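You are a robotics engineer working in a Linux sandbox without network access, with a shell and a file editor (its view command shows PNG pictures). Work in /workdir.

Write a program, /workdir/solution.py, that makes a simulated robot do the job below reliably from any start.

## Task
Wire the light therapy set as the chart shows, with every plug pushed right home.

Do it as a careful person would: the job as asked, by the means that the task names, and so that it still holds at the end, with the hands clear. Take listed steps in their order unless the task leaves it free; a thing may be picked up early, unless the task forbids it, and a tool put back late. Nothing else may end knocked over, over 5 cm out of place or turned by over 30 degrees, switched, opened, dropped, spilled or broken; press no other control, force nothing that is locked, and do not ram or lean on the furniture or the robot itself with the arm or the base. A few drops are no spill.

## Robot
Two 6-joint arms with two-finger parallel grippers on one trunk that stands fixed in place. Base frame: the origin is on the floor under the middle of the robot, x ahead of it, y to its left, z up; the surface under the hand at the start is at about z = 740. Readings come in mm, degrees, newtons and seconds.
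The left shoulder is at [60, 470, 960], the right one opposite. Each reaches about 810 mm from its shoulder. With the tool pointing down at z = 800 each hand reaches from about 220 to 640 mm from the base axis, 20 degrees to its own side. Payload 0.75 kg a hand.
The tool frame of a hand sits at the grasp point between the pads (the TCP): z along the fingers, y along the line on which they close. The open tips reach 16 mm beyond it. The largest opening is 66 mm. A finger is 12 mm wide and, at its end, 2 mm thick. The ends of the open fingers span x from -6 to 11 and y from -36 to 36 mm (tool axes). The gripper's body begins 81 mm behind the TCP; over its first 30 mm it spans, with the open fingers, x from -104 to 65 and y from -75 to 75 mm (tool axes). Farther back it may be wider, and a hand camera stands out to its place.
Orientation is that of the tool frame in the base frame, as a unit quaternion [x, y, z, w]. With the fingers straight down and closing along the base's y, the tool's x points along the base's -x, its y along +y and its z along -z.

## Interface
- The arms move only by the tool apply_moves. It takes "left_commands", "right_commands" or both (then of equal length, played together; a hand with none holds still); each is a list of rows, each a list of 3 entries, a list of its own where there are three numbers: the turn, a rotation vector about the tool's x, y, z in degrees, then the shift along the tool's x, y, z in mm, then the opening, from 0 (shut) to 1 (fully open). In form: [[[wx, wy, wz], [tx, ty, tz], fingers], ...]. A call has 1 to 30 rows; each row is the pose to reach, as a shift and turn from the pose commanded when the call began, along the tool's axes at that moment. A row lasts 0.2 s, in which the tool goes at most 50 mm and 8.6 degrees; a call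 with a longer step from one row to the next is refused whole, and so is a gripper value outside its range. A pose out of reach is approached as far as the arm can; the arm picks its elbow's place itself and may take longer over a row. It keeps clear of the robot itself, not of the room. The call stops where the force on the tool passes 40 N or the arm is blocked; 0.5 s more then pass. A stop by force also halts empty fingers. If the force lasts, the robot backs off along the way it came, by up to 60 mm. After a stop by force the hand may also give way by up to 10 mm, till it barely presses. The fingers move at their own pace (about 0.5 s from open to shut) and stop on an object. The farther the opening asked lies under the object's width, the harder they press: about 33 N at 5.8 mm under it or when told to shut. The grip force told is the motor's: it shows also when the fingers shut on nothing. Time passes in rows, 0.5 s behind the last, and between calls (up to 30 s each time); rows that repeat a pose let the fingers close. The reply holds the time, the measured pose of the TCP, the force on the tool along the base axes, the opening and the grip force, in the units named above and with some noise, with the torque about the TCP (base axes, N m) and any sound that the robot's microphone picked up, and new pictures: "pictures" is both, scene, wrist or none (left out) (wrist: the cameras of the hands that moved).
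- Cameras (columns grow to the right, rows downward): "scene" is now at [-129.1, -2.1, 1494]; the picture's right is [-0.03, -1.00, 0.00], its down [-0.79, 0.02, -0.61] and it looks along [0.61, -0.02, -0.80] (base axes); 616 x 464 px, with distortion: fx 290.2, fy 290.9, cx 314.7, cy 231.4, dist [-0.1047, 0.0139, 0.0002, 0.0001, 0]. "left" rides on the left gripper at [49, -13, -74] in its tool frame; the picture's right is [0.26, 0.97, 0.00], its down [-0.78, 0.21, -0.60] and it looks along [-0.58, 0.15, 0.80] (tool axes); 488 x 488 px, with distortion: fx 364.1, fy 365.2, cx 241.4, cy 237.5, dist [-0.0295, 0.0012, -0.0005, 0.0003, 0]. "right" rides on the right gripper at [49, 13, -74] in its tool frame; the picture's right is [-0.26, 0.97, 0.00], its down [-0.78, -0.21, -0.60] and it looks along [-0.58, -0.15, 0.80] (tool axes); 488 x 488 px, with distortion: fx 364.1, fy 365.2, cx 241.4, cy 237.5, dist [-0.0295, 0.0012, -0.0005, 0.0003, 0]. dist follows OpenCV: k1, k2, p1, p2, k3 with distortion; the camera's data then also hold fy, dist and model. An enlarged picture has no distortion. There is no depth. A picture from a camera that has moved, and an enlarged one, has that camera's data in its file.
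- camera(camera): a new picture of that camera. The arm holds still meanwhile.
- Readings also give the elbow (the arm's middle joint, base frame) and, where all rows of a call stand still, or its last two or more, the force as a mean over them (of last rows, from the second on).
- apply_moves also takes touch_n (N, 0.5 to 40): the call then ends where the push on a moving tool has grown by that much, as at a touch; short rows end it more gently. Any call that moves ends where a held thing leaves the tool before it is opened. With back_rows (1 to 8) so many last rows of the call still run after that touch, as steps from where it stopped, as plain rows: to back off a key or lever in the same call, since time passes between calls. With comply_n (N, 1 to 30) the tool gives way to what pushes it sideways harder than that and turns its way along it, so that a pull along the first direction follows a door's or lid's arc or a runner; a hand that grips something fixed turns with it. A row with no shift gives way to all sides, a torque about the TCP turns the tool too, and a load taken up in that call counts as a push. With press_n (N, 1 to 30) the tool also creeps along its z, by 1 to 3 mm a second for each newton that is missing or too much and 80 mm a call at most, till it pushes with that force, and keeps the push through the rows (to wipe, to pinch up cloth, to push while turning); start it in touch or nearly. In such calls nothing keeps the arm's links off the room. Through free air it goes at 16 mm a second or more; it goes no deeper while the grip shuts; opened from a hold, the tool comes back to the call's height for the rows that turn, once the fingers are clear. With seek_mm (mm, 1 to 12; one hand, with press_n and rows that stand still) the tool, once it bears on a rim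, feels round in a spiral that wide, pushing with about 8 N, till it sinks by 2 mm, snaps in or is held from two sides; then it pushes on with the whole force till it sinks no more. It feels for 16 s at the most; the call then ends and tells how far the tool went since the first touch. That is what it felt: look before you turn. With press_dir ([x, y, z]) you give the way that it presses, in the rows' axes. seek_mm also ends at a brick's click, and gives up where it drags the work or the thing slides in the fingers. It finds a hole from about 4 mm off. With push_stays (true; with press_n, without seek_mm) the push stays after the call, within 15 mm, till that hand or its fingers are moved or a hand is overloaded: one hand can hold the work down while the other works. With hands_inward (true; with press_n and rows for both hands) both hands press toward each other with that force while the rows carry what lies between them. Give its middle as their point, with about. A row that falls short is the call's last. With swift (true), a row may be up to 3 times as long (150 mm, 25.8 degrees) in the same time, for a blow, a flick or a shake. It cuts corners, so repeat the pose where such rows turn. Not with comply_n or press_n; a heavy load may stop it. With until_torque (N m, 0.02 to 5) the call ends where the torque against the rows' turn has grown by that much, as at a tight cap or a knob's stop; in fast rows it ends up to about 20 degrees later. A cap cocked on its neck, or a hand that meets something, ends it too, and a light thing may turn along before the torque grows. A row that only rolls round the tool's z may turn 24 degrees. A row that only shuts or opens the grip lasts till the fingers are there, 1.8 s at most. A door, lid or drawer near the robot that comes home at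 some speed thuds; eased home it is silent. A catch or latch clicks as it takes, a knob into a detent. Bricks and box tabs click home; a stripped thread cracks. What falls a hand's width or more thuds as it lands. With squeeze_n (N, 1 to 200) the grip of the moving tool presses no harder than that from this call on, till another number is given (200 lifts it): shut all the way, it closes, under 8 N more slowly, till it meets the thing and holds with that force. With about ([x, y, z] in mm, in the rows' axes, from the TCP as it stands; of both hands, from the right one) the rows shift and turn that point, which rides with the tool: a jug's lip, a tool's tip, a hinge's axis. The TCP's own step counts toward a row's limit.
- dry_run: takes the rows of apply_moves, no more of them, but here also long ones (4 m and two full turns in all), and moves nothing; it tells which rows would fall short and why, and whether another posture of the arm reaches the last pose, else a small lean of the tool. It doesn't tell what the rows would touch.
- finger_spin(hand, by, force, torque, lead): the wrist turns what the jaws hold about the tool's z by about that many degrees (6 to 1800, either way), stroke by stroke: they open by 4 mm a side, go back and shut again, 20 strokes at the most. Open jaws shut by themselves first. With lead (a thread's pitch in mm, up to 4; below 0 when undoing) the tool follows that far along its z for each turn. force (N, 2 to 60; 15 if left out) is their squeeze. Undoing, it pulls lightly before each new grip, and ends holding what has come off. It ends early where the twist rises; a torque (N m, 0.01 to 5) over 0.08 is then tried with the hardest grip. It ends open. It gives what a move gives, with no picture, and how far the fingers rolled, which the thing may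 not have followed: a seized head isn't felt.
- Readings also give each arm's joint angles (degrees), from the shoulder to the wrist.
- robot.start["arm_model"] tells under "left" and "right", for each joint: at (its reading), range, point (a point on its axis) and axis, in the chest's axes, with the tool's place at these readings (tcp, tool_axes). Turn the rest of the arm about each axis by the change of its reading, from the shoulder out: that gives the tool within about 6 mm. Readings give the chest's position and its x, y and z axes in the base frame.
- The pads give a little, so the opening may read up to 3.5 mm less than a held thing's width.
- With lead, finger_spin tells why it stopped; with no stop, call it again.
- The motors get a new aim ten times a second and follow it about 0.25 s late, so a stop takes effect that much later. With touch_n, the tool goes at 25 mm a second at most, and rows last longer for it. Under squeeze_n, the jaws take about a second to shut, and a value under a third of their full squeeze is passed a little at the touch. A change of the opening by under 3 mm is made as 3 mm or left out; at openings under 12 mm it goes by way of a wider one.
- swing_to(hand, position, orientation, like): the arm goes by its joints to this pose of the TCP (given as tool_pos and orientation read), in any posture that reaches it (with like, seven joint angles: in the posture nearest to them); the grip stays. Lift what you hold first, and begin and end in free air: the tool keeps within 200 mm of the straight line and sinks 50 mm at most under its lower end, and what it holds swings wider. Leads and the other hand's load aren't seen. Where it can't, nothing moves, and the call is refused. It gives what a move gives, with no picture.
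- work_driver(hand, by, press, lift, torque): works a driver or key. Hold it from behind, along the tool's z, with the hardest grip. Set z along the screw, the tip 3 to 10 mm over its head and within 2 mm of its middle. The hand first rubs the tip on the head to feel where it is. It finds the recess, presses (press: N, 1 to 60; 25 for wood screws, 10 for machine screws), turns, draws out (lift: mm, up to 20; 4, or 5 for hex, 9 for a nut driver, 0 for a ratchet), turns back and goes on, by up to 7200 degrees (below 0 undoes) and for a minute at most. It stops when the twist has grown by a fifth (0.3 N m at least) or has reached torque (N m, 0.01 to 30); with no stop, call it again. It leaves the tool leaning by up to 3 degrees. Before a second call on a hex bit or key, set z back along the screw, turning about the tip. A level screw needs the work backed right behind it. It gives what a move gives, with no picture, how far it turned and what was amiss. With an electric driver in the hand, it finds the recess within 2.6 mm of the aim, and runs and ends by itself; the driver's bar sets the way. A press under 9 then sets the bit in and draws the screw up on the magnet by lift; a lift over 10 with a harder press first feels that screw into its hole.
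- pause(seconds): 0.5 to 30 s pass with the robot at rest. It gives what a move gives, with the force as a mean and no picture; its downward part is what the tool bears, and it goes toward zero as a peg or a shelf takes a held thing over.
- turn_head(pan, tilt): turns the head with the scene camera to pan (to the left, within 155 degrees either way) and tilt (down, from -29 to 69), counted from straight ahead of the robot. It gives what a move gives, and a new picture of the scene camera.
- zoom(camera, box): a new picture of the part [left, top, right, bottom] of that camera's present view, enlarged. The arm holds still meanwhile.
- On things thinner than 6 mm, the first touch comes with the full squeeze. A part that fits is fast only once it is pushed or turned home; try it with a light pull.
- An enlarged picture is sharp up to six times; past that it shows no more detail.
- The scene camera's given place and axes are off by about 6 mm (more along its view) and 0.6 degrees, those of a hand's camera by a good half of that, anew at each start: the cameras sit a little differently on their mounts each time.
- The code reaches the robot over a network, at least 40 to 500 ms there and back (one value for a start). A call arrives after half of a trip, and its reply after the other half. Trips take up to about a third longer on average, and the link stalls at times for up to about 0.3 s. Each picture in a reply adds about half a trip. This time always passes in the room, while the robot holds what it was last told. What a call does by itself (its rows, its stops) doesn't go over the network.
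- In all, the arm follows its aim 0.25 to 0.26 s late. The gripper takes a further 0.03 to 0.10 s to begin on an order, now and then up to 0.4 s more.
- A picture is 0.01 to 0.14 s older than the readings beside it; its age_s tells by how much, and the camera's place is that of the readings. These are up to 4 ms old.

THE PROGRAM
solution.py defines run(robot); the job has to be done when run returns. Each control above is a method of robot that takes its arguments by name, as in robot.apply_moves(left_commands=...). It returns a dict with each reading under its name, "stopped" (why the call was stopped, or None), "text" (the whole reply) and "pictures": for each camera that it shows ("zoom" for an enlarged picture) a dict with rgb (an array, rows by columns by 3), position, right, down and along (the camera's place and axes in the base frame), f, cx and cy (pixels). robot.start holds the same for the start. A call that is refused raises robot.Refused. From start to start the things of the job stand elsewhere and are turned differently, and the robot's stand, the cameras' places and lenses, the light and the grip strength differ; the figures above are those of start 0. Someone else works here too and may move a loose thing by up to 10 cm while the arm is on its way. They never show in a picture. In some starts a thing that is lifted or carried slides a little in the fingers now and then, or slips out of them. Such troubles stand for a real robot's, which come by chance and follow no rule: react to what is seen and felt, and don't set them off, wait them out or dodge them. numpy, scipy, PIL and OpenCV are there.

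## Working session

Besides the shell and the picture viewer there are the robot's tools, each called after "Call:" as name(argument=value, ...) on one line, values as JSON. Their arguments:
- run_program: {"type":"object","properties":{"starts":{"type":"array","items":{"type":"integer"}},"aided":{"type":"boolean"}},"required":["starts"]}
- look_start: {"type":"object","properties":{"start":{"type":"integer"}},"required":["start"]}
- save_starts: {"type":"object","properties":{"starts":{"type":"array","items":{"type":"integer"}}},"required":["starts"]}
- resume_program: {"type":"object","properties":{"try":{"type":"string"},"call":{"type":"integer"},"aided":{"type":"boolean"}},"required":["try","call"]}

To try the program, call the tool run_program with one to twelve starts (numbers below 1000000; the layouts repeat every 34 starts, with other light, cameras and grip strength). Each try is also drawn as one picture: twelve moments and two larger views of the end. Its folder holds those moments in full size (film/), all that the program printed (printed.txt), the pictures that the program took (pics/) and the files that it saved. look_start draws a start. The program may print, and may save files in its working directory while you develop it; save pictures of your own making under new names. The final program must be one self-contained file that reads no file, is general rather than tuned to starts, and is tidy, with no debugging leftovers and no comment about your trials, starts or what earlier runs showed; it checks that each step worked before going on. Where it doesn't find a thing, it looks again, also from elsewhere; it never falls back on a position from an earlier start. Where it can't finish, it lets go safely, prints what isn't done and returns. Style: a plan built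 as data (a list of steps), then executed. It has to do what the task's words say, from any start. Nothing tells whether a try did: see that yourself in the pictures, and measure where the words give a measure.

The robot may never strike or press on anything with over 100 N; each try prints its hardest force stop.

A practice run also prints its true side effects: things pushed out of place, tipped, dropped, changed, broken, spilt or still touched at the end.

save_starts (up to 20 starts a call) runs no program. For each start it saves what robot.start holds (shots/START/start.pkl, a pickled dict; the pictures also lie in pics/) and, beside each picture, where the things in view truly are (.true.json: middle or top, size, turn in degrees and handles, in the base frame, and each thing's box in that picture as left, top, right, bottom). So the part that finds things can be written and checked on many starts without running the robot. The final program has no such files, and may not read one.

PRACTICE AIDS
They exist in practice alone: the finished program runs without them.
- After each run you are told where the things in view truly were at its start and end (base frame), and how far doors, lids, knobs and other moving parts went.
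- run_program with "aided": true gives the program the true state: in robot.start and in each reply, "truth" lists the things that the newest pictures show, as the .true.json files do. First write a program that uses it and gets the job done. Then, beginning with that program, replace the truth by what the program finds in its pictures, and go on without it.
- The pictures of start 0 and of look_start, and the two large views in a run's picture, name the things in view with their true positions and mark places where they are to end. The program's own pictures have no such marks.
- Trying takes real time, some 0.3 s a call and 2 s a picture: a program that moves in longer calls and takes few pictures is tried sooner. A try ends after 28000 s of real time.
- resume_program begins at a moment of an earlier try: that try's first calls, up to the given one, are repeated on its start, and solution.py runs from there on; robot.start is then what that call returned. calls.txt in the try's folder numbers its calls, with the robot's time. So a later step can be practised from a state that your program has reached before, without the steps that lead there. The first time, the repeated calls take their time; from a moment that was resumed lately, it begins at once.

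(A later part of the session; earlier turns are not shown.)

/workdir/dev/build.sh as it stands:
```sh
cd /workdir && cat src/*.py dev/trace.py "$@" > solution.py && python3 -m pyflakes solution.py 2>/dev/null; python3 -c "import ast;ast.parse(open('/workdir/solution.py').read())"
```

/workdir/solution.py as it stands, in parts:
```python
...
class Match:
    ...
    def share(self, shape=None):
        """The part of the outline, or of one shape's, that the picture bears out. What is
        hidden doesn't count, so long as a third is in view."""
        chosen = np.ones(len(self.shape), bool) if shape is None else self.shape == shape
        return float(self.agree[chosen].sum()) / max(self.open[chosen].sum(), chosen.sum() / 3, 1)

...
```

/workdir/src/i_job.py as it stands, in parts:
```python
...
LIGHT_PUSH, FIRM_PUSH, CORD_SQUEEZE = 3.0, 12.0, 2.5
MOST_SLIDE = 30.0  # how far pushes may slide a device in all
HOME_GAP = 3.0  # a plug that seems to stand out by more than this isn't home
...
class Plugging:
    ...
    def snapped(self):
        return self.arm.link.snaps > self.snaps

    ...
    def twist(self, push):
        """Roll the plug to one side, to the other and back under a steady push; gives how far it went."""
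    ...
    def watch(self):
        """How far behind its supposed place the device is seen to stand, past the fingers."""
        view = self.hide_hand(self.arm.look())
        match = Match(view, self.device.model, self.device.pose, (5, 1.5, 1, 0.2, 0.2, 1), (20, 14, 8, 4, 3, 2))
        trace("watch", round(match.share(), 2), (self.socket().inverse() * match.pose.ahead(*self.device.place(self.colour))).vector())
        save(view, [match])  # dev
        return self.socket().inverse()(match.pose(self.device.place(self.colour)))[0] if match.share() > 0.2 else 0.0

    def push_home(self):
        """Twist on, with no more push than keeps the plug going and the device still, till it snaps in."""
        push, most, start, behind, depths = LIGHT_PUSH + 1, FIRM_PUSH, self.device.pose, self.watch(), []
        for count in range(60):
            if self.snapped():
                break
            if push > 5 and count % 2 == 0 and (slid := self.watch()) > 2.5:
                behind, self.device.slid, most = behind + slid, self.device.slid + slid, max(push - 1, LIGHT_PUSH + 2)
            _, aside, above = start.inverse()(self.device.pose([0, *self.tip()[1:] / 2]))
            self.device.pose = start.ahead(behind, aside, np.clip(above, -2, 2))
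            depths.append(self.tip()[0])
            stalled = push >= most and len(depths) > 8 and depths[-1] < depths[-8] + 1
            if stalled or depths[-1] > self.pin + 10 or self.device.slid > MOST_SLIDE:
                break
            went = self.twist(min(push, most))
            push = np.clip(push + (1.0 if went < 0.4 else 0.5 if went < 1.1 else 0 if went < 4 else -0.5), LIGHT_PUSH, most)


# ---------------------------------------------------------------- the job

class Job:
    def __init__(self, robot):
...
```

```bash
cd /workdir && python3 dev/truth.py 019; cat dev/pushes.sh; grep -h -B1 -A0 "heard: snap" runs/019_start{0,2,4}/trace.txt | head -5; for s in 0 2 4 6; do echo; grep -A2 "heard: snap" runs/019_start$s/trace.txt | grep "F=" | cut -c1-60; done
```

```text
019_start0 [0.4, -0.5, 0.6, 1.7, 1.5, -0.4, 0.5, 0.0] {'lead': (3, 0), 'red': (1, 0)}
019_start10 [1.0, 1.0, 1.0, 0.0, 1.5, 1.5, 0.6, 1.3] {'red': (1, 0)}
019_start11 [1.1, 2.5, 2.0, 0.5, 0.2, 1.4, 1.9, 0.1] {'controller': (1, 0), 'red': (1, 0)}
019_start14 [1.2, 0.4, -0.3, -0.0, 0.6, 1.7, 1.8, 1.0] {'timer': (0, 1)}
019_start15 [1.2, 1.4, 0.7, -1.0, 1.3, -0.3, 1.6, 2.1] {}
019_start17 [1.8, 0.1, 1.3, 0.6, 1.9, 0.7, 1.5, 0.8] {'blue': (2, 4)}
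019_start19 [0.2, 1.6, 1.1, 2.5, 0.0, 0.1, 0.5, 1.2] {'lead': (15, -2), 'controller': (1, 0), 'timer': (0, 1), 'blue': (1, 0)}
019_start2 [0.2, 0.4, 1.7, 1.0, 1.5, 0.5, 1.4, 1.7] {'lead': (1, 0), 'timer': (5, 1)}
019_start21 [1.2, 2.0, 1.8, 1.3, 0.1, -0.2, 0.9, 0.5] {'red': (1, 0), 'controller': (2, 2), 'blue': (1, 0)}
019_start4 [0.6, 0.5, 0.5, 1.4, 0.2, 0.6, 0.8, 0.5] {}
019_start6 [1.6, 0.6, 1.5, 0.4, 1.7, 0.5, 1.2, 0.4] {'timer': (0, 1)}
019_start7 [0.6, 1.0, 1.6, 1.2, 0.8, 0.5, 0.5, 1.2] {}
for f in "$@"; do echo "== $f"; awk '/^STEP/{if(l)print l; l=""; s=$0; gsub(/[(),\x27]|STEP/,"",s)} / F=/{if(!l)l=s":"; t=$0; sub(/.*tip \[ */,"",t); split(t,a," "); f=$2; sub(/F=/,"",f); l=l" "f"("sprintf("%.0f",a[1])")"} END{print l}' $f/trace.txt; done
#88 F=5.5 16 -16 tip [10.48 -0.01 -0.23] tilt [-0.05  0.26] F [-16.   3.   2.] [('black plug', [501, 341, 771]), ('power pack', [565, 324, 771])]
  #89 apply_moves None ['heard: snap']
--
#123 F=4.0 16 -16 tip [ 8.85 -0.04 -0.06] tilt [-0.05 -0.05] F [-17.  11.   2.] [('black plug', [505, 71, 771]), ('light cont', [580, -9, 782])]
  #124 apply_moves None ['heard: snap']

#89 F=5.5 16 -16 tip [11.88  0.13 -0.16] tilt [-0.3   0.16] 
#124 F=4.0 16 -16 tip [10.49  0.13 -0.15] tilt [-0.04  0.07]
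#188 F=3.5 16 -16 tip [29.69 -0.09  0.08] tilt [0.   0.14] F
#231 F=3.5 16 -16 tip [31.36 -0.19 -0.13] tilt [-0.11 -0.09]
#271 F=5.5 16 -16 tip [14.03 -0.08 -0.04] tilt [ 0.1  -0.01]
#308 F=4.0 16 -14 tip [15.69 -0.12 -0.06] tilt [0.19 0.29] F
#387 F=3.0 16 -16 tip [32.47  0.37  0.05] tilt [-0.01 -0.18]
#429 F=4.0 16 -16 tip [28.75 -0.08 -0.02] tilt [0.3  0.14] F

#81 F=4.5 16 -16 tip [11.17 -0.15 -0.1 ] tilt [-0.27  0.21] 
#119 F=5.0 16 -16 tip [10.9  -0.23  0.06] tilt [-0.24 -0.05]
#190 F=5.5 14 -16 tip [29.94 -0.08  0.14] tilt [-0.41  0.17]
#232 F=4.0 16 -16 tip [29.71 -0.12 -0.48] tilt [-0.05  0.13]
#268 F=4.0 16 -16 tip [12.83 -0.01 -0.06] tilt [0.3  0.15] F
#310 F=5.0 16 -12 tip [17.31 -0.28  0.57] tilt [0.29 0.32] F
#374 F=3.5 16 -16 tip [30.39 -0.13  0.1 ] tilt [-0.13  0.22]
#456 F=4.5 16 -16 tip [29.58 -0.08  0.26] tilt [0.08 0.43] F

#82 F=4.0 16 -16 tip [11.71  0.01 -0.25] tilt [-0.02  0.28] 
#117 F=4.0 16 -16 tip [10.85 -0.05  1.13] tilt [-0.05  0.46]
#179 F=4.0 16 -16 tip [31.47  0.01  0.34] tilt [-0.28  0.41]
#228 F=5.5 16 -16 tip [29.82  0.08 -0.03] tilt [0.23 0.4 ] F
#265 F=4.0 16 -10 tip [14.    0.19 -0.42] tilt [0.23 0.04] F
#324 F=5.0 16 -12 tip [16.5  -0.07 -0.38] tilt [0.12 0.16] F
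#387 F=3.5 16 -16 tip [29.8   0.1  -0.08] tilt [0.21 0.29] F
#449 F=6.0 16 -14 tip [35.    0.01  0.1 ] tilt [-0.01  0.38]

#101 F=4.0 16 -16 tip [9.55 0.05 0.13] tilt [0.   0.43] F [-
#139 F=5.0 16 -16 tip [ 9.78 -0.    0.01] tilt [-0.18 -0.26]
#203 F=3.0 16 -16 tip [29.79 -0.31  0.07] tilt [-0.05  0.03]
#245 F=3.0 16 -16 tip [32.26 -0.01  0.  ] tilt [-0.37 -0.09]
#286 F=6.5 12 -16 tip [13.79  0.2   0.06] tilt [0.16 0.32] F
#322 F=3.5 16 -16 tip [15.51  0.09 -0.65] tilt [ 0.13 -0.09]
#385 F=4.0 16 -12 tip [30.43 -0.01  0.  ] tilt [-0.08  0.06]
#429 F=4.5 16 -16 tip [30.    0.13  0.01] tilt [0.5  0.16] F
```

```bash
cd /workdir && grep -h "^watch" runs/019_*/trace.txt | awk '{print $2}' | sort -n | uniq -c | awk '{printf "%s:%s ", $2,$1}'; echo; grep -h "^watch" runs/019_*/trace.txt | python3 -c "
import sys,re
for l in sys.stdin:
    v=[float(x) for x in re.findall(r'-?\d+\.?\d*',l)]
    if abs(v[1])>2.0: print(l.strip())
"
```

```text
0.15:2 0.17:1 0.18:1 0.19:1 0.2:1 0.21:1 0.23:1 0.24:3 0.26:1 0.29:3 0.3:1 0.32:5 0.33:3 0.34:1 0.35:1 0.36:2 0.37:8 0.38:1 0.39:7 0.4:4 0.41:4 0.42:3 0.43:7 0.44:2 0.45:4 0.46:10 0.47:5 0.48:2 0.49:2 0.5:6 0.51:1 0.52:3 0.53:7 0.54:4 0.55:3 0.56:1 0.57:1 0.58:1 0.59:2 0.6:2 0.62:1 0.63:3 0.64:2 0.66:2 0.68:1 0.76:1 0.77:1 0.84:1 0.88:1 0.89:2 
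watch 0.15 [-3.25  0.35 -0.89  0.01  0.01 -0.54]
watch 0.24 [ 5.98  2.72  2.6  -0.01  0.04  0.5 ]
watch 0.15 [ 5.09 -0.16  0.03 -0.    0.03 -0.14]
watch 0.24 [ 2.55 -0.57  1.13 -0.    0.    0.26]
```

```bash
cd /workdir && python3 - <<'E'
p='src/i_job.py'; s=open(p).read()
s=s.replace("""if match.share() > 0.2 else 0.0""","""if match.share() > 0.28 else 0.0""")
s=s.replace("""LIGHT_PUSH, most)


""","""LIGHT_PUSH, most)
        for more in SEATING if self.snapped() else ():
            self.twist(min(max(push, LIGHT_PUSH + 1.5) + more, most))


""")
s=s.replace("""MOST_SLIDE = 30.0""","""SEATING = (0.5, 1.5, 2.0)  # the added pushes that close the last of the gap once a plug has snapped in
MOST_SLIDE = 30.0""")
s=s.replace("""till it snaps in.\"\"\"""","""till it is right home.\"\"\"""")
open(p,'w').write(s)
E
sed -n '/def push_home/,/^# ---/p' src/i_job.py; sh dev/build.sh; python3 dev/names.py solution.py
```

```text
    def push_home(self):
        """Twist on, with no more push than keeps the plug going and the device still, till it is right home."""
        push, most, start, behind, depths = LIGHT_PUSH + 1, FIRM_PUSH, self.device.pose, self.watch(), []
        for count in range(60):
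            if self.snapped():
                break
            if push > 5 and count % 2 == 0 and (slid := self.watch()) > 2.5:
                behind, self.device.slid, most = behind + slid, self.device.slid + slid, max(push - 1, LIGHT_PUSH + 2)
            _, aside, above = start.inverse()(self.device.pose([0, *self.tip()[1:] / 2]))
            self.device.pose = start.ahead(behind, aside, np.clip(above, -2, 2))
            depths.append(self.tip()[0])
            stalled = push >= most and len(depths) > 8 and depths[-1] < depths[-8] + 1
            if stalled or depths[-1] > self.pin + 10 or self.device.slid > MOST_SLIDE:
                break
            went = self.twist(min(push, most))
            push = np.clip(push + (1.0 if went < 0.4 else 0.5 if went < 1.1 else 0 if went < 4 else -0.5), LIGHT_PUSH, most)
        for more in SEATING if self.snapped() else ():
            self.twist(min(max(push, LIGHT_PUSH + 1.5) + more, most))


# ---------------------------------------------------------------- the job
undefined set()
unused {'run'} set()
foreign attrs ['Refused', 'T', '__name__', '_replace', 'action', 'all', 'any', 'append', 'argmax', 'arguments', 'as_matrix', 'as_quat', 'as_rotvec', 'astype', 'cholesky', 'clear', 'copy', 'discard', 'from_matrix', 'from_quat', 'get', 'inv', 'items', 'join', 'max', 'mean', 'min', 'pitch', 'product', 'ravel', 'reshape', 'round', 'rounds', 'split', 'splitlines', 'start', 'startswith', 'sum', 'suppress', 'svd', 'tolist', 'update', 'vital', 'x']
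```

Call:
run_program(starts=[56,58,63,64,65,66,47,54,57,59,42,60], aided=true)

```text
start 56: the program ran to its end; ended at 1039 s after 468 calls; force stops 0; side effects: none; picture: runs/023_start56/film.png
truly, at the start (base frame, mm): red lead middle [306.0, 182.0, 752.0]; red plug middle [293.0, 38.0, 756.0], turned -53.0 degrees; red plug middle [335.0, 40.0, 756.0], turned -3.0 degrees; yellow lead middle [327.0, -205.0, 752.0]; yellow plug middle [299.0, -70.0, 756.0], turned -172.0 degrees; yellow plug middle [341.0, -68.0, 756.0], turned -163.0 degrees; black lead middle [390.0, 187.0, 752.0]; black plug middle [376.0, 53.0, 756.0], turned -27.0 degrees; black plug middle [418.0, 55.0, 756.0], turned -89.0 degrees; blue lead middle [411.0, -200.0, 752.0]; blue plug middle [383.0, -58.0, 756.0], turned -2.0 degrees; blue plug middle [424.0, -55.0, 756.0], turned -170.0 degrees; lead board middle [359.0, -9.0, 744.0], turned -87.0 degrees; blue light panel middle [572.0, 176.0, 813.0], turned -59.0 degrees; red light panel middle [593.0, -265.0, 813.0], turned -97.0 degrees; light controller middle [590.0, -50.0, 782.0], turned -90.0 degrees
truly, at the end (base frame, mm): red lead middle [397.0, -201.0, 757.0]; red plug middle [547.0, -259.0, 770.0], turned 83.0 degrees; red plug middle [526.0, -128.0, 770.0], turned -88.0 degrees; yellow lead middle [488.0, -247.0, 759.0]; yellow plug middle [518.0, -76.0, 770.0], turned -91.0 degrees; yellow plug middle [541.0, -399.0, 770.0], turned -84.0 degrees; black lead middle [411.0, 170.0, 756.0]; black plug middle [516.0, 29.0, 770.0], turned -86.0 degrees; black plug middle [532.0, 308.0, 770.0], turned -88.0 degrees; blue lead middle [395.0, 38.0, 757.0]; blue plug middle [532.0, 152.0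, 770.0], turned 121.0 degrees; blue plug middle [526.0, -24.0, 770.0], turned -91.0 degrees; session timer middle [595.0, -393.0, 782.0], turned -83.0 degrees; red light panel middle [593.0, -265.0, 813.0], turned -97.0 degrees; power pack middle [596.0, 309.0, 771.0], turned -89.0 degrees
All eight plugs are home.

start 58: the program ran to its end; ended at 1015 s after 503 calls; force stops 0; side effects: none; picture: runs/023_start58/film.png
truly, at the start (base frame, mm): red lead middle [322.0, 214.0, 752.0]; red plug middle [297.0, 70.0, 756.0], turned -57.0 degrees; red plug middle [339.0, 69.0, 756.0], turned -7.0 degrees; yellow lead middle [312.0, -174.0, 752.0]; yellow plug middle [294.0, -38.0, 756.0], turned -176.0 degrees; yellow plug middle [336.0, -39.0, 756.0], turned -168.0 degrees; black lead middle [406.0, 212.0, 752.0]; black plug middle [381.0, 78.0, 756.0], turned -32.0 degrees; black plug middle [423.0, 77.0, 756.0], turned -94.0 degrees; blue lead middle [395.0, -176.0, 752.0]; blue plug middle [378.0, -32.0, 756.0], turned -7.0 degrees; blue plug middle [420.0, -33.0, 756.0], turned -174.0 degrees; lead board middle [358.0, 19.0, 744.0], turned -91.0 degrees; red light panel middle [609.0, -228.0, 813.0], turned -116.0 degrees; light controller middle [582.0, 5.0, 782.0], turned -84.0 degrees; session timer middle [585.0, -366.0, 782.0], turned -87.0 degrees
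truly, at the end (base frame, mm): red lead middle [412.0, -158.0, 759.0]; red plug middle [567.0, -208.0, 770.0], turned 64.0 degrees; red plug middle [527.0, -79.0, 770.0], turned 92.0 degrees; yellow lead middle [468.0, -207.0, 757.0]; yellow plug middle [513.0, -29.0, 770.0], turned -84.0 degrees; yellow plug middle [531.0, -369.0, 770.0], turned -88.0 degrees; black lead middle [384.0, 187.0, 756.0]; black plug middle [499.0, 75.0, 770.0], turned -80.0 degrees; black plug middle [505.0, 325.0, 770.0], turned 96.0 degrees; blue lead middle [409.0, 124.0, 759.0]; blue plug middle [570.0, 201.0, 770.0], turned 99.0 degrees; blue plug middle [515.0, 24.0, 770.0], turned 97.0 degrees; power pack middle [564.0, 352.0, 771.0], turned -65.0 degrees; session timer middle [585.0, -366.0, 782.0], turned -87.0 degrees
All eight plugs are home.

start 63: the program ran to its end; ended at 1727 s after 1262 calls; force stops 3, the hardest at 45 N; side effects: none; picture: runs/023_start63/film.png
truly, at the start (base frame, mm): red lead middle [323.0, 218.0, 752.0]; red plug middle [301.0, 75.0, 756.0], turned -56.0 degrees; red plug middle [343.0, 74.0, 756.0], turned -6.0 degrees; yellow lead middle [321.0, -169.0, 752.0]; yellow plug middle [300.0, -33.0, 756.0], turned -175.0 degrees; yellow plug middle [342.0, -34.0, 756.0], turned -166.0 degrees; black lead middle [407.0, 218.0, 752.0]; black plug middle [385.0, 84.0, 756.0], turned -31.0 degrees; black plug middle [427.0, 84.0, 756.0], turned -93.0 degrees; blue lead middle [404.0, -170.0, 752.0]; blue plug middle [385.0, -26.0, 756.0], turned -6.0 degrees; blue plug middle [426.0, -26.0, 756.0], turned -173.0 degrees; lead board middle [364.0, 24.0, 744.0], turned -90.0 degrees; light controller middle [568.0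, -9.0, 782.0], turned -93.0 degrees; red light panel middle [592.0, -218.0, 813.0], turned -97.0 degrees; session timer middle [589.0, -364.0, 782.0], turned -95.0 degrees
truly, at the end (base frame, mm): red lead middle [200.0, 13.0, 709.0]; red plug middle [330.0, -20.0, 757.0], turned 72.0 degrees; red plug middle [326.0, 5.0, 757.0], turned 79.0 degrees; yellow lead middle [461.0, -213.0, 758.0]; yellow plug middle [496.0, -32.0, 770.0], turned -92.0 degrees; yellow plug middle [535.0, -359.0, 770.0], turned -96.0 degrees; black lead middle [405.0, 211.0, 756.0]; black plug middle [499.0, 72.0, 770.0], turned -91.0 degrees; black plug middle [539.0, 346.0, 770.0], turned -70.0 degrees; blue lead middle [389.0, 117.0, 757.0]; blue plug middle [543.0, 202.0, 770.0], turned 110.0 degrees; blue plug middle [506.0, 20.0, 770.0], turned 87.0 degrees; session timer middle [590.0, -364.0, 782.0], turned -95.0 degrees; lead board middle [365.0, 24.0, 744.0], turned -90.0 degrees
Not done: black plug home in the power pack; yellow plug home in the timer; red plug home in the red panel; red plug home in the controller

start 64: the program ran to its end; ended at 910 s after 482 calls; force stops 0; side effects: none; picture: runs/023_start64/film.png
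truly, at the start (base frame, mm): red lead middle [306.0, 214.0, 752.0]; red plug middle [294.0, 70.0, 756.0], turned -52.0 degrees; red plug middle [335.0, 72.0, 756.0], turned -3.0 degrees; yellow lead middle [328.0, -173.0, 752.0]; yellow plug middle [299.0, -38.0, 756.0], turned -171.0 degrees; yellow plug middle [342.0, -36.0, 756.0], turned -163.0 degrees; black lead middle [390.0, 219.0, 752.0]; black plug middle [377.0, 85.0, 756.0], turned -27.0 degrees; black plug middle [419.0, 87.0, 756.0], turned -89.0 degrees; blue lead middle [412.0, -168.0, 752.0]; blue plug middle [383.0, -25.0, 756.0], turned -2.0 degrees; blue plug middle [425.0, -23.0, 756.0], turned -169.0 degrees; lead board middle [359.0, 23.0, 744.0], turned -87.0 degrees; red light panel middle [569.0, -192.0, 813.0], turned -107.0 degrees; blue light panel middle [591.0, 209.0, 813.0], turned -104.0 degrees; light controller middle [568.0, 1.0, 782.0], turned -93.0 degrees
truly, at the end (base frame, mm): red lead middle [374.0, -132.0, 757.0]; red plug middle [525.0, -179.0, 770.0], turned 73.0 degrees; red plug middle [500.0, -73.0, 770.0], turned -95.0 degrees; yellow lead middle [457.0, -177.0, 758.0]; yellow plug middle [495.0, -21.0, 770.0], turned -94.0 degrees; yellow plug middle [533.0, -331.0, 770.0], turned -95.0 degrees; black lead middle [402.0, 223.0, 756.0]; black plug middle [499.0, 83.0, 770.0], turned -82.0 degrees; black plug middle [536.0, 348.0, 770.0], turned -79.0 degrees; blue lead middle [394.0, 149.0, 757.0]; blue plug middle [546.0, 220.0, 770.0], turned -105.0 degrees; blue plug middle [506.0, 31.0, 770.0], turned 87.0 degrees; session timer middle [587.0, -335.0, 782.0], turned -95.0 degrees
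All eight plugs are home.

start 65: the program ran to its end; ended at 948 s after 509 calls; force stops 0; side effects: none; picture: runs/023_start65/film.png
truly, at the start (base frame, mm): red lead middle [331.0, 171.0, 752.0]; red plug middle [305.0, 28.0, 756.0], turned -58.0 degrees; red plug middle [346.0, 27.0, 756.0], turned -8.0 degrees; yellow lead middle [317.0, -217.0, 752.0]; yellow plug middle [301.0, -80.0, 756.0], turned -177.0 degrees; yellow plug middle [343.0, -82.0, 756.0], turned -168.0 degrees; black lead middle [415.0, 168.0, 752.0]; black plug middle [389.0, 35.0, 756.0], turned -32.0 degrees; black plug middle [431.0, 34.0, 756.0], turned -94.0 degrees; blue lead middle [401.0, -219.0, 752.0]; blue plug middle [385.0, -75.0, 756.0], turned -7.0 degrees; blue plug middle [427.0, -76.0, 756.0], turned -175.0 degrees; lead board middle [366.0, -24.0, 744.0], turned -92.0 degrees; red light panel middle [578.0, -198.0, 813.0], turned -90.0 degrees; light controller middle [585.0, -10.0, 782.0], turned -97.0 degrees; blue light panel middle [606.0, 191.0, 813.0], turned -74.0 degrees
truly, at the end (base frame, mm): red lead middle [381.0, -144.0, 757.0]; red plug middle [531.0, -198.0, 770.0], turned 89.0 degrees; red plug middle [511.0, -78.0, 770.0], turned 73.0 degrees; yellow lead middle [427.0, -179.0, 757.0]; yellow plug middle [510.0, -26.0, 770.0], turned -99.0 degrees; yellow plug middle [555.0, -340.0, 770.0], turned -105.0 degrees; black lead middle [405.0, 207.0, 756.0]; black plug middle [521.0, 78.0, 770.0], turned -87.0 degrees; black plug middle [520.0, 345.0, 770.0], turned 114.0 degrees; blue lead middle [406.0, 110.0, 757.0]; blue plug middle [562.0, 179.0, 770.0], turned 106.0 degrees; blue plug middle [525.0, 25.0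, 770.0], turned 84.0 degrees; power pack middle [577.0, 374.0, 771.0], turned -63.0 degrees
All eight plugs are home.

start 66: the program ran to its end; ended at 935 s after 493 calls; force stops 0; side effects: none; picture: runs/023_start66/film.png
truly, at the start (base frame, mm): red lead middle [322.0, 101.0, 752.0]; red plug middle [302.0, -43.0, 756.0], turned -55.0 degrees; red plug middle [343.0, -42.0, 756.0], turned -5.0 degrees; yellow lead middle [324.0, -286.0, 752.0]; yellow plug middle [302.0, -151.0, 756.0], turned -174.0 degrees; yellow plug middle [344.0, -150.0, 756.0], turned -166.0 degrees; black lead middle [406.0, 102.0, 752.0]; black plug middle [386.0, -32.0, 756.0], turned -30.0 degrees; black plug middle [428.0, -31.0, 756.0], turned -92.0 degrees; blue lead middle [408.0, -286.0, 752.0]; blue plug middle [386.0, -142.0, 756.0], turned -5.0 degrees; blue plug middle [428.0, -142.0, 756.0], turned -172.0 degrees; lead board middle [365.0, -92.0, 744.0], turned -90.0 degrees; blue light panel middle [562.0, 116.0, 813.0], turned -82.0 degrees; light controller middle [590.0, -100.0, 782.0], turned -90.0 degrees; power pack middle [566.0, 275.0, 771.0], turned -69.0 degrees
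truly, at the end (base frame, mm): red lead middle [396.0, -241.0, 756.0]; red plug middle [547.0, -298.0, 770.0], turned -93.0 degrees; red plug middle [526.0, -178.0, 770.0], turned 90.0 degrees; yellow lead middle [481.0, -286.0, 757.0]; yellow plug middle [518.0, -126.0, 770.0], turned -91.0 degrees; yellow plug middle [558.0, -440.0, 770.0], turned -98.0 degrees; black lead middle [396.0, 114.0, 757.0]; black plug middle [516.0, -22.0, 770.0], turned 86.0 degrees; black plug middle [506.0, 252.0, 770.0], turned 98.0 degrees; blue lead middle [447.0, -61.0, 762.0]; blue plug middle [516.0, 110.0, 770.0], turned 99.0 degrees; blue plug middle [526.0, -74.0, 770.0], turned -91.0 degrees; power pack middle [566.0, 275.0, 771.0], turned -69.0 degrees; lead board middle [377.0, -102.0, 744.0], turned -92.0 degrees; red light panel middle [593.0, -302.0, 813.0], turned -95.0 degrees
All eight plugs are home.

start 47: the program ran to its end; ended at 968 s after 460 calls; force stops 0; side effects: none; picture: runs/023_start47/film.png
truly, at the start (base frame, mm): red lead middle [328.0, 167.0, 752.0]; red plug middle [304.0, 23.0, 756.0], turned -57.0 degrees; red plug middle [346.0, 23.0, 756.0], turned -7.0 degrees; yellow lead middle [320.0, -221.0, 752.0]; yellow plug middle [301.0, -85.0, 756.0], turned -176.0 degrees; yellow plug middle [344.0, -86.0, 756.0], turned -167.0 degrees; black lead middle [412.0, 165.0, 752.0]; black plug middle [388.0, 32.0, 756.0], turned -32.0 degrees; black plug middle [430.0, 31.0, 756.0], turned -93.0 degrees; blue lead middle [404.0, -222.0, 752.0]; blue plug middle [386.0, -78.0, 756.0], turned -7.0 degrees; blue plug middle [428.0, -79.0, 756.0], turned -174.0 degrees; lead board middle [366.0, -28.0, 744.0],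 turned -91.0 degrees; blue light panel middle [570.0, 101.0, 813.0], turned -72.0 degrees; red light panel middle [568.0, -314.0, 813.0], turned -111.0 degrees; light controller middle [592.0, -115.0, 782.0], turned -96.0 degrees
truly, at the end (base frame, mm): red lead middle [385.0, -244.0, 757.0]; red plug middle [524.0, -298.0, 770.0], turned 69.0 degrees; red plug middle [519.0, -186.0, 770.0], turned -93.0 degrees; yellow lead middle [480.0, -306.0, 757.0]; yellow plug middle [517.0, -133.0, 770.0], turned -177.0 degrees; yellow plug middle [545.0, -472.0, 770.0], turned -90.0 degrees; black lead middle [428.0, 110.0, 756.0]; black plug middle [527.0, -29.0, 770.0], turned -95.0 degrees; black plug middle [557.0, 247.0, 770.0], turned -70.0 degrees; blue lead middle [391.0, -11.0, 757.0]; blue plug middle [526.0, 87.0, 770.0], turned 108.0 degrees; blue plug middle [531.0, -82.0, 770.0], turned -99.0 degrees; red light panel middle [568.0, -314.0, 813.0], turned -111.0 degrees; session timer middle [600.0, -471.0, 782.0], turned -89.0 degrees
All eight plugs are home.

start 54: the program ran to its end; ended at 999 s after 471 calls; force stops 0; side effects: none; picture: runs/023_start54/film.png
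truly, at the start (base frame, mm): red lead middle [316.0, 232.0, 752.0]; red plug middle [300.0, 88.0, 756.0], turned -54.0 degrees; red plug middle [342.0, 89.0, 756.0], turned -4.0 degrees; yellow lead middle [330.0, -155.0, 752.0]; yellow plug middle [304.0, -20.0, 756.0], turned -173.0 degrees; yellow plug middle [346.0, -19.0, 756.0], turned -164.0 degrees; black lead middle [400.0, 236.0, 752.0]; black plug middle [383.0, 101.0, 756.0], turned -28.0 degrees; black plug middle [425.0, 103.0, 756.0], turned -90.0 degrees; blue lead middle [413.0, -152.0, 752.0]; blue plug middle [388.0, -9.0, 756.0], turned -3.0 degrees; blue plug middle [429.0, -8.0, 756.0], turned -171.0 degrees; lead board middle [365.0, 40.0, 744.0], turned -88.0 degrees; red light panel middle [592.0, -207.0, 813.0], turned -85.0 degrees; light controller middle [585.0, 17.0, 782.0], turned -82.0 degrees; session timer middle [614.0, -338.0, 782.0], turned -102.0 degrees
truly, at the end (base frame, mm): red lead middle [400.0, -154.0, 757.0]; red plug middle [546.0, -211.0, 770.0], turned 94.0 degrees; red plug middle [533.0, -70.0, 770.0], turned 39.0 degrees; yellow lead middle [502.0, -179.0, 757.0]; yellow plug middle [518.0, -20.0, 770.0], turned -83.0 degrees; yellow plug middle [563.0, -325.0, 770.0], turned -104.0 degrees; black lead middle [435.0, 217.0, 756.0]; black plug middle [500.0, 83.0, 770.0], turned -76.0 degrees; black plug middle [585.0, 346.0, 770.0], turned -59.0 degrees; blue lead middle [462.0, 42.0, 767.0]; blue plug middle [532.0, 218.0, 770.0], turned 96.0 degrees; blue plug middle [518.0, 33.0, 770.0], turned 100.0 degrees
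All eight plugs are home.

start 57: the program ran to its end; ended at 848 s after 461 calls; force stops 0; side effects: none; picture: runs/023_start57/film.png
truly, at the start (base frame, mm): red lead middle [319.0, 98.0, 752.0]; red plug middle [295.0, -46.0, 756.0], turned -56.0 degrees; red plug middle [337.0, -46.0, 756.0], turned -7.0 degrees; yellow lead middle [313.0, -290.0, 752.0]; yellow plug middle [294.0, -154.0, 756.0], turned -176.0 degrees; yellow plug middle [336.0, -154.0, 756.0], turned -167.0 degrees; black lead middle [403.0, 97.0, 752.0]; black plug middle [379.0, -37.0, 756.0], turned -31.0 degrees; black plug middle [421.0, -37.0, 756.0], turned -93.0 degrees; blue lead middle [397.0, -291.0, 752.0]; blue plug middle [378.0, -147.0, 756.0], turned -6.0 degrees; blue plug middle [420.0, -148.0, 756.0], turned -173.0 degrees; lead board middle [358.0, -97.0, 744.0], turned -91.0 degrees; blue light panel middle [609.0, 112.0, 813.0], turned -57.0 degrees; red light panel middle [584.0, -309.0, 813.0], turned -96.0 degrees; light controller middle [588.0, -109.0, 782.0], turned -103.0 degrees
truly, at the end (base frame, mm): red lead middle [385.0, -237.0, 757.0]; red plug middle [538.0, -302.0, 770.0], turned 82.0 degrees; red plug middle [509.0, -171.0, 770.0], turned 72.0 degrees; yellow lead middle [456.0, -283.0, 756.0]; yellow plug middle [512.0, -119.0, 770.0], turned -104.0 degrees; yellow plug middle [514.0, -450.0, 770.0], turned -87.0 degrees; black lead middle [416.0, 130.0, 756.0]; black plug middle [533.0, -16.0, 770.0], turned -97.0 degrees; black plug middle [526.0, 259.0, 770.0], turned 84.0 degrees; blue lead middle [422.0, 8.0, 772.0]; blue plug middle [568.0, 89.0, 770.0], turned 122.0 degrees; blue plug middle [531.0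, -70.0, 770.0], turned -103.0 degrees; session timer middle [568.0, -447.0, 782.0], turned -86.0 degrees; lead board middle [357.0, -97.0, 744.0], turned -91.0 degrees; red light panel middle [584.0, -308.0, 813.0], turned -97.0 degrees
All eight plugs are home.

start 59: the program ran to its end; ended at 1030 s after 551 calls; force stops 0; side effects: none; picture: runs/023_start59/film.png
truly, at the start (base frame, mm): red lead middle [323.0, 244.0, 752.0]; red plug middle [302.0, 100.0, 756.0], turned -76.0 degrees; red plug middle [344.0, 100.0, 756.0], turned -6.0 degrees; yellow lead middle [323.0, -144.0, 752.0]; yellow plug middle [302.0, -8.0, 756.0], turned -174.0 degrees; yellow plug middle [344.0, -8.0, 756.0], turned -167.0 degrees; black lead middle [407.0, 244.0, 752.0]; black plug middle [386.0, 110.0, 756.0], turned -31.0 degrees; black plug middle [428.0, 110.0, 756.0], turned -110.0 degrees; blue lead middle [407.0, -144.0, 752.0]; blue plug middle [386.0, 0.0, 756.0], turned -5.0 degrees; blue plug middle [428.0, 0.0, 756.0], turned -172.0 degrees; blue light panel middle [560.0, 270.0, 813.0], turned -63.0 degrees; lead board middle [365.0, 50.0, 744.0], turned -90.0 degrees; red light panel middle [571.0, -146.0, 813.0], turned -85.0 degrees; light controller middle [577.0, 60.0, 782.0], turned -76.0 degrees
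truly, at the end (base frame, mm): red lead middle [492.0, -16.0, 764.0]; red plug middle [525.0, -149.0, 770.0], turned 94.0 degrees; red plug middle [538.0, -31.0, 770.0], turned 102.0 degrees; yellow lead middle [442.0, -159.0, 757.0]; yellow plug middle [518.0, 18.0, 770.0], turned 104.0 degrees; yellow plug middle [521.0, -316.0, 770.0], turned 86.0 degrees; black lead middle [403.0, 251.0, 756.0]; black plug middle [493.0, 120.0, 770.0], turned -75.0 degrees; black plug middle [535.0, 393.0, 770.0], turned -71.0 degrees; blue lead middle [388.0, 102.0, 758.0]; blue plug middle [515.0, 234.0, 770.0], turned 127.0 degrees; blue plug middle [515.0, 71.0, 770.0], turned 106.0 degrees; blue light panel middle [552.0, 262.0, 813.0], turned -53.0 degrees; session timer middle [575.0, -320.0, 782.0], turned -94.0 degrees; power pack middle [596.0, 414.0, 771.0], turned -72.0 degrees
All eight plugs are home.

start 42: the program ran to its end; ended at 1095 s after 534 calls; force stops 0; side effects: none; picture: runs/023_start42/film.png
truly, at the start (base frame, mm): red lead middle [327.0, 110.0, 752.0]; red plug middle [304.0, -33.0, 756.0], turned -57.0 degrees; red plug middle [345.0, -34.0, 756.0], turned -7.0 degrees; yellow lead middle [321.0, -278.0, 752.0]; yellow plug middle [302.0, -141.0, 756.0], turned -176.0 degrees; yellow plug middle [344.0, -142.0, 756.0], turned -167.0 degrees; black lead middle [411.0, 109.0, 752.0]; black plug middle [388.0, -24.0, 756.0], turned -31.0 degrees; black plug middle [430.0, -25.0, 756.0], turned -93.0 degrees; blue lead middle [404.0, -279.0, 752.0]; blue plug middle [386.0, -135.0, 756.0], turned -6.0 degrees; blue plug middle [428.0, -135.0, 756.0], turned -174.0 degrees; lead board middle [366.0, -84.0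, 744.0], turned -91.0 degrees; blue light panel middle [598.0, 109.0, 813.0], turned -89.0 degrees; light controller middle [568.0, -85.0, 782.0], turned -81.0 degrees; red light panel middle [586.0, -316.0, 813.0], turned -108.0 degrees
truly, at the end (base frame, mm): red lead middle [396.0, -250.0, 757.0]; red plug middle [542.0, -301.0, 770.0], turned 69.0 degrees; red plug middle [520.0, -172.0, 770.0], turned -76.0 degrees; yellow lead middle [474.0, -284.0, 760.0]; yellow plug middle [503.0, -122.0, 770.0], turned -83.0 degrees; yellow plug middle [558.0, -438.0, 770.0], turned -104.0 degrees; black lead middle [390.0, 109.0, 759.0]; black plug middle [483.0, -20.0, 770.0], turned -78.0 degrees; black plug middle [521.0, 252.0, 770.0], turned 22.0 degrees; blue lead middle [403.0, 25.0, 765.0]; blue plug middle [502.0, -69.0, 770.0], turned 100.0 degrees; blue plug middle [551.0, 108.0, 770.0], turned 93.0 degrees; power pack middle [575.0, 287.0, 771.0], turned -58.0 degrees; red light panel middle [586.0, -316.0, 813.0], turned -108.0 degrees; lead board middle [374.0, -89.0, 744.0], turned -92.0 degrees
All eight plugs are home.

start 60: the program ran to its end; ended at 961 s after 464 calls; force stops 0; side effects: none; picture: runs/023_start60/film.png
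truly, at the start (base frame, mm): red lead middle [326.0, 255.0, 752.0]; red plug middle [301.0, 112.0, 756.0], turned -57.0 degrees; red plug middle [343.0, 111.0, 756.0], turned -7.0 degrees; yellow lead middle [316.0, -132.0, 752.0]; yellow plug middle [298.0, 4.0, 756.0], turned -176.0 degrees; yellow plug middle [340.0, 3.0, 756.0], turned -168.0 degrees; black lead middle [410.0, 253.0, 752.0]; black plug middle [386.0, 120.0, 756.0], turned -32.0 degrees; black plug middle [428.0, 119.0, 756.0], turned -94.0 degrees; blue lead middle [400.0, -134.0, 752.0]; blue plug middle [383.0, 10.0, 756.0], turned -7.0 degrees; blue plug middle [424.0, 9.0, 756.0], turned -174.0 degrees; lead board middle [363.0, 61.0, 744.0], turned -92.0 degrees; blue light panel middle [599.0, 268.0, 813.0], turned -69.0 degrees; power pack middle [593.0, 408.0, 771.0], turned -83.0 degrees; light controller middle [577.0, 43.0, 782.0], turned -87.0 degrees
truly, at the end (base frame, mm): red lead middle [379.0, -102.0, 757.0]; red plug middle [522.0, -167.0, 770.0], turned 77.0 degrees; red plug middle [516.0, -37.0, 770.0], turned 48.0 degrees; yellow lead middle [488.0, -155.0, 761.0]; yellow plug middle [506.0, 14.0, 770.0], turned -88.0 degrees; yellow plug middle [531.0, -307.0, 770.0], turned -103.0 degrees; black lead middle [402.0, 262.0, 756.0]; black plug middle [499.0, 118.0, 770.0], turned -83.0 degrees; black plug middle [530.0, 400.0, 770.0], turned -79.0 degrees; blue lead middle [400.0, 160.0, 758.0]; blue plug middle [556.0, 251.0, 770.0], turned -71.0 degrees; blue plug middle [512.0, 67.0, 770.0], turned 93.0 degrees; session timer middle [585.0, -318.0, 782.0], turned -101.0 degrees; power pack middle [594.0, 408.0, 771.0], turned -83.0 degrees
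All eight plugs are home.
```

```bash
cd /workdir && python3 dev/summ.py 023 | cut -c1-1500; python3 dev/truth.py 023 2>&1 | tail -14
```

```text
023_start42 1091.5 533 bla>p bla>c f [148:reach]+ f blu>b blu>c yel>c yel>t f red>r f red>c | All eight plugs are home.
023_start47 964.2 459 bla>p bla>c f blu>b blu>c yel>c yel>t f red>r red>c | All eight plugs are home.
023_start54 995.4 470 bla>p bla>c f blu>b blu>c yel>c yel>t f red>r red>c | All eight plugs are home.
023_start56 1035.1 467 bla>p bla>c f blu>b blu>c yel>c yel>t f red>r red>c | All eight plugs are home.
023_start57 845.3 460 bla>p bla>c f blu>b blu>c yel>c yel>t f red>r red>c | All eight plugs are home.
023_start58 1011.5 502 bla>p bla>c f blu>b blu>c yel>c yel>t f red>r red>c | All eight plugs are home.
023_start59 1027.5 550 bla>p bla>c f blu>b blu>c f yel>c HAUL yel>t f red>r f red>c | All eight plugs are home.
023_start60 957.9 463 bla>p bla>c f blu>b blu>c yel>c yel>t f red>r red>c | All eight plugs are home.
023_start63 1724.7 1260 bla>p bla>c f blu>b blu>c yel>c yel>t f {#366 apply_moves None ["right hand out of reach, approached as far as the arm can: row 2 (row 2: the arm would} {#368 apply_moves None ["right hand out of reach, approached as far as the arm can: row 6 (row 6: the arm would} {#369 apply_moves None ["right hand out of reach, approached as far as the arm can: row 6 (row 6: the arm would} [356:blocked]+++ HAUL {#490 apply_moves None ["right hand out of reach, approached as far as the arm can: row 1 (row 1: the arm would} {#492 apply_moves None ["right hand out of reach, approached as far as the arm can: row 6 (row 6: the arm would} {#493 apply_moves None ["right hand out of reach, approached as far as the arm can: row 9 (row 9: the arm would} [480:blocked] {#505 apply_moves None ["right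 hand out of reach, approached as far as the arm can: row 10 (row 10: the arm wou} {#506 apply_moves None ["right hand out of reach, approached as far as the arm can: row 10 (row 10: the arm wou} [493:blocked] {#538 apply_moves None ["right hand out of reach, approached as far as the arm can: row 11 (row 11: the arm wou} {#540 apply_moves None ["right hand out of reach, approached as far as the arm can: row 4 (row 4: the arm would} {#541 apply_moves None ["right hand out of reach, approached as far as the arm can: row 10 (row 10: the arm wou} [506:blocked] {#542 apply_moves None ['right hand out of reach, approached as far as the arm can: row 4 (row 4: the arm is st} {#543 apply_move
023_start64 907.5 481 bla>p bla>c f blu>b blu>c yel>c yel>t f red>r red>c | All eight plugs are home.
023_start65 945.5 508 bla>p bla>c f blu>b blu>c yel>c HAUL yel>t f red>r red>c | All eight plugs are home.
023_start66 931.7 492 bla>p f bla>c f blu>b blu>c yel>c yel>t f red>r red>c | All eight plugs are home.
023_start42 [0.6, 0.4, 0.6, 0.5, 0.5, -0.0, 0.8, 0.3] {'lead': (9, -1), 'controller': (2, 1), 'power': (1, 0), 'timer': (1, -1)}
023_start47 [-0.4, 0.1, 0.7, 1.2, -0.3, 0.3, 0.5, 0.6] {'timer': (4, 0)}
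023_start54 [1.0, 0.1, -0.5, -0.4, -0.3, -0.3, -0.2, 0.5] {'timer': (2, -1)}
023_start56 [0.0, 0.0, 0.0, 0.0, 0.1, -0.1, -0.2, 0.0] {'timer': (2, 0), 'blue': (0, -1), 'power': (1, 0)}
023_start57 [0.5, 0.3, -0.2, -1.0, 0.1, -0.1, -0.4, 0.2] {'red': (1, -1), 'lead': (1, 0), 'timer': (1, 0), 'blue': (1, -1)}
023_start58 [1.2, 0.6, 0.2, -0.5, 0.0, 0.0, -0.4, 0.9] {'lead': (7, -1), 'power': (1, 0), 'blue': (1, 0)}
023_start59 [-0.0, -0.4, 0.6, 0.1, -0.1, -0.4, -0.4, 0.5] {'controller': (6, -1), 'blue': (11, 10), 'power': (3, 1)}
023_start60 [-0.0, -0.3, 0.4, 1.1, -0.3, 0.6, 0.6, 0.5] {'lead': (8, -1), 'power': (1, 0), 'timer': (4, 0)}
Traceback (most recent call last):
  File "/workdir/dev/truth.py", line 17, in <module>
    gaps.append(round(mid-s.inverse()(near[-1]['centre'])[0],1))
                                      ~~~~^^^^
IndexError: list index out of range
```

View /workdir/runs/023_start63/film.png

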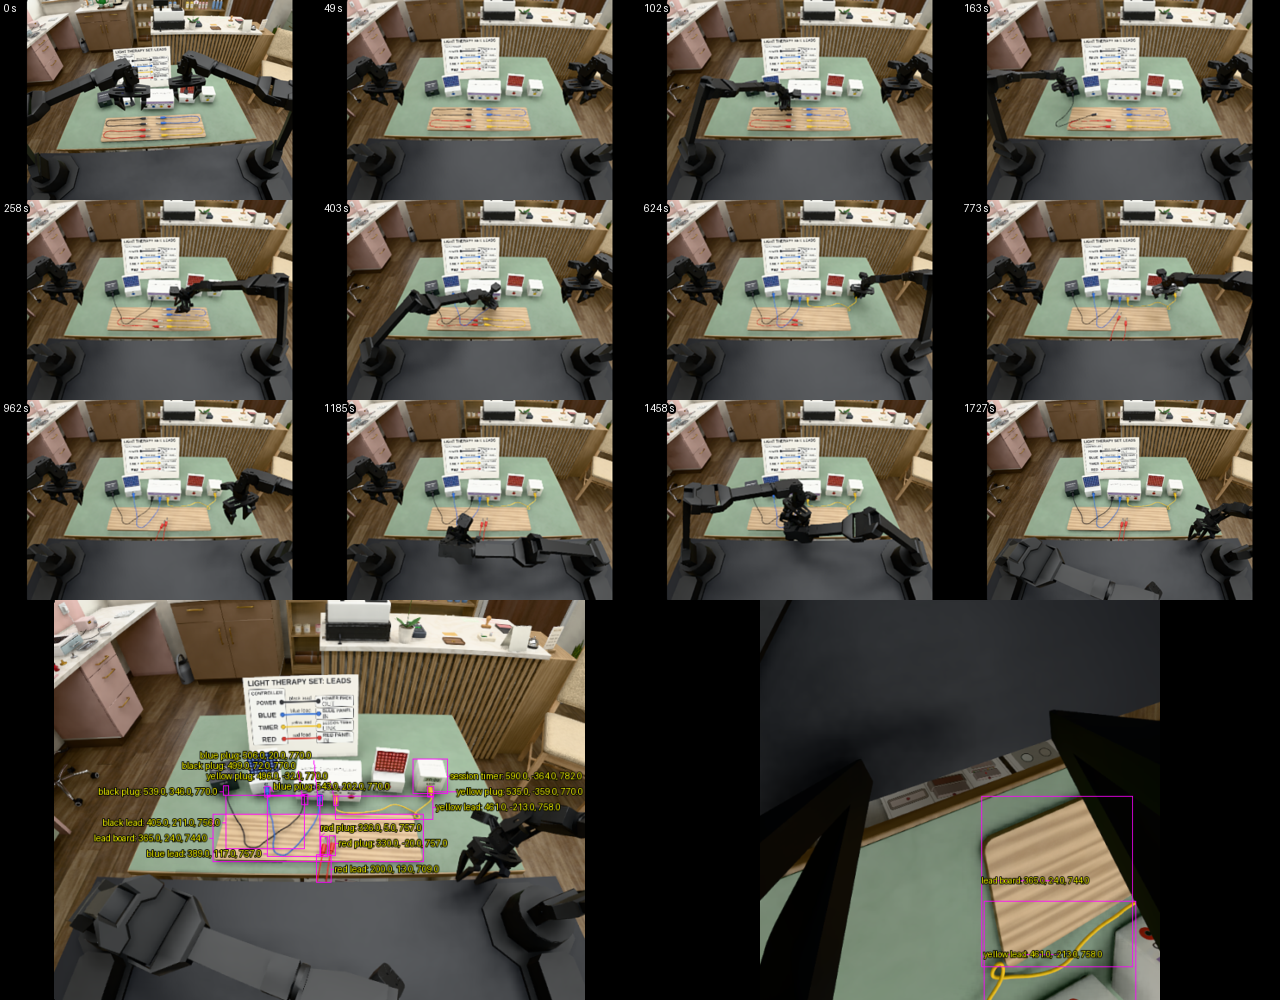

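```bash
cd /workdir && grep -v "leads\|^survey\|\[s0" runs/023_start63/trace.txt | awk '/^STEP connect \(.red panel/{f=1} f' | head -75 | cut -c1-420
```

```text
STEP connect ('red panel', 'red', 'near') 337 667.3
  candidate red 1.27 [308.8   28.13 756.5 ] -91.02
  candidate red 1.22 [336.47  27.67 756.5 ] -100.43
  candidate red 0.84 [316.82  68.87 756.5 ] 69.89
way inf right 40 -8 [308.8   28.13 756.5 ] -91.02 least 2.37
ferry left [308.8   28.13 756.5 ] -91.02 20 [330.  -20.  756.5] 0.0
hover [0.97, 0.97, 0.86, 0.97] [0.93, 0.93, 0.74, 0.93] [308.8   26.07 757.44] [ 2.06  0.04  0.94 -0.   -0.45 -0.89]
close 0.96 [308.7   27.03 758.54] [-0.95 -0.13  1.11 -0.    0.19 -0.11]
down -8.46 [ 0.91 -0.45 -0.16] [-4.5, 6.7, 2.7]
shut 13.4 [ 1.84 -0.   -0.06]
STEP connect ('red panel', 'red', 'near') 356 698.8
  candidate red 1.24 [332.11 -19.56 756.5 ] -1.02
  candidate red 1.21 [370.92  16.61 756.5 ] -21.1
way 2.37 right 40 -8 [332.11 -19.56 756.5 ] -1.02 least 2.37
inspect red panel 0.79 [-0.33 -0.04 -0.19  0.02  0.09  0.05] [ 542.46 -218.4   739.81]
hover [0.95, 0.84, 0.79, 0.95] [0.89, 0.83, 0.79, 0.89] [334.1  -20.96 756.06] [ 2.01 -1.36 -0.44 -0.   -0.17 -1.1 ]
  #366 apply_moves None ["right hand out of reach, approached as far as the arm can: row 2 (row 2: the arm would meet the robot's body; short by 13.0 mm and 0.0 degrees)"]
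close 0.97 [332.13 -20.72 757.01] [-1.97  0.16  0.96 -0.    0.19 -0.06]
  #368 apply_moves None ["right hand out of reach, approached as far as the arm can: row 6 (row 6: the arm would meet the robot's body; short by 6.0 mm and 0.0 degrees)"]
  #369 apply_moves None ["right hand out of reach, approached as far as the arm can: row 6 (row 6: the arm would meet the robot's body; short by 7.0 mm and 0.0 degrees)"]
SETBACK something lies under the fingers
STEP connect ('red panel', 'red', 'near') 369 716.5
  candidate red 1.24 [332.1  -19.54 756.5 ] -0.97
  candidate red 1.21 [370.85  16.58 756.5 ] -21.18
way 2.37 right 40 -8 [332.1  -19.54 756.5 ] -0.97 least 2.37
inspect red panel 0.79 [-0.39 -0.58 -0.93 -0.08  0.24 -0.17] [ 542.33 -218.92  739.07]
hover [0.96, 0.96, 0.83, 0.95] [0.9, 0.91, 0.8, 0.9] [334.07 -21.02 755.54] [ 2.   -1.45 -0.96  0.    0.3  -1.25]
close 0.97 [332.19 -20.69 757.37] [-1.9   0.25  1.82 -0.   -0.24  0.03]
SETBACK something lies under the fingers
STEP connect ('red panel', 'red', 'near') 382 736.2
  candidate red 1.24 [332.13 -19.53 756.5 ] -1.03
  candidate red 1.21 [370.86  16.6  756.5 ] -21.19
  candidate red 1.27 [370.   17.1 756.5] -22.7
  candidate red 1.26 [332.3  -20.03 756.5 ] -1.32
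  candidate red 0.85 [329.47  32.69 756.5 ] 160.42
  candidate red 0.78 [239.84  55.26 756.5 ] 2.56
way 4.93 right 25 0 [370.   17.1 756.5] -22.7 least 2.37
inspect red panel 0.78 [ 0.11  0.19 -0.42  0.13  0.2   0.32] [ 542.93 -218.23  739.58]
hover [0.96, 0.95, 0.82, 0.96] [0.92, 0.92, 0.73, 0.91] [371.06  14.6  754.93] [ 1.94 -1.9  -1.57  0.    0.03  0.07]
close 0.96 [369.55  15.5  757.4 ] [-1.74  0.25  2.47  0.    0.1  -0.02]
SETBACK something lies under the fingers
STEP connect ('red panel', 'red', 'near') 413 781.5
  candidate red 1.24 [332.12 -19.54 756.5 ] -1.02
  candidate red 1.21 [370.94  16.63 756.5 ] -21.1
  candidate red 1.27 [370.06  17.49 756.5 ] -22.41
  candidate red 1.25 [332.41 -20.   756.5 ] -1.51
  candidate red 0.89 [330.7   32.66 756.5 ] 160.14
way 4.91 right 25 0 [370.06  17.49 756.5 ] -22.41 least 2.37
inspect red panel 0.79 [-0.06 -0.36 -0.67 -0.13  0.1  -0.06] [ 542.69 -218.75  739.33]
hover [0.96, 0.96, 0.83, 0.96] [0.91, 0.92, 0.74, 0.91] [370.89  14.8  755.53] [ 1.8  -2.16 -0.97 -0.   -0.2  -0.26]
close 0.92 [369.38  15.82 757.51] [-1.78  0.35  1.99 -0.    0.49  0.03]
SETBACK something lies under the fingers
STEP connect ('red panel', 'red', 'near') 444 825.4
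  candidate red 1.25 [369.92  16.58 756.5 ] -20.38
  candidate red 1.24 [332.18 -19.84 756.5 ] -1.08
  candidate red 1.27 [370.07  16.79 756.5 ] -21.28
  candidate red 1.24 [332.18 -19.84 756.5 ] -1.08
  candidate red 0.9 [331.4   31.28 756.5 ] 160.28
haul left [306.84  42.59 751.  ] 160.0 0 [-55.91 -18.22   0.  ]
cord 7.02 [306.49  40.61 751.  ] 150.0
down -7.8 [ 0.27 -0.07  1.73] [0.0, -0.1, 5.1]
down -1.73 [ 0.47 -1.06  1.81] [-5.8, 9.5, 3.9]
down -1.81 [ 0.53 -1.08  1.72] [3.5, -6.1, 7.0]
cord width 3.5
cord width 3.5
STEP connect ('red panel', 'red', 'near') 480 884.8
  candidate red 1.15 [313.08  -2.03 756.5 ] -23.08
  candidate red 1.12 [330.53 -23.76 756.5 ] -11.86
  candidate red 0.82 [271.98   9.7  756.5 ] 170.48
way 2.37 right 40 -8 [330.53 -23.76 756.5 ] -11.86 least 2.37
inspect red panel 0.82 [-0.75 -0.41 -0.15 -0.01  0.09  0.03] [ 541.99 -218.72  739.85]
hover [0.88, 0.93, 0.83, 0.91] [0.83, 0.87, 0.77, 0.85] [330.45 -25.04 756.12] [ 0.18 -1.27 -0.38  0.    0.18 -0.68]
  #490 apply_moves None ["right hand out of reach, approached as far as the arm can: row 1 (row 1: the arm would meet the robot's body; short by 21.0 mm and 3.0 degrees)"]
close 0.96 [328.74 -24.32 757.23] [-1.82  0.33  1.11 -0.    0.    0.09]
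  #492 apply_moves None ["right hand out of reach, approached as far as the arm can: row 6 (row 6: the arm would meet the robot's body; short by 5.0 mm and 0.0 degrees)"]
```

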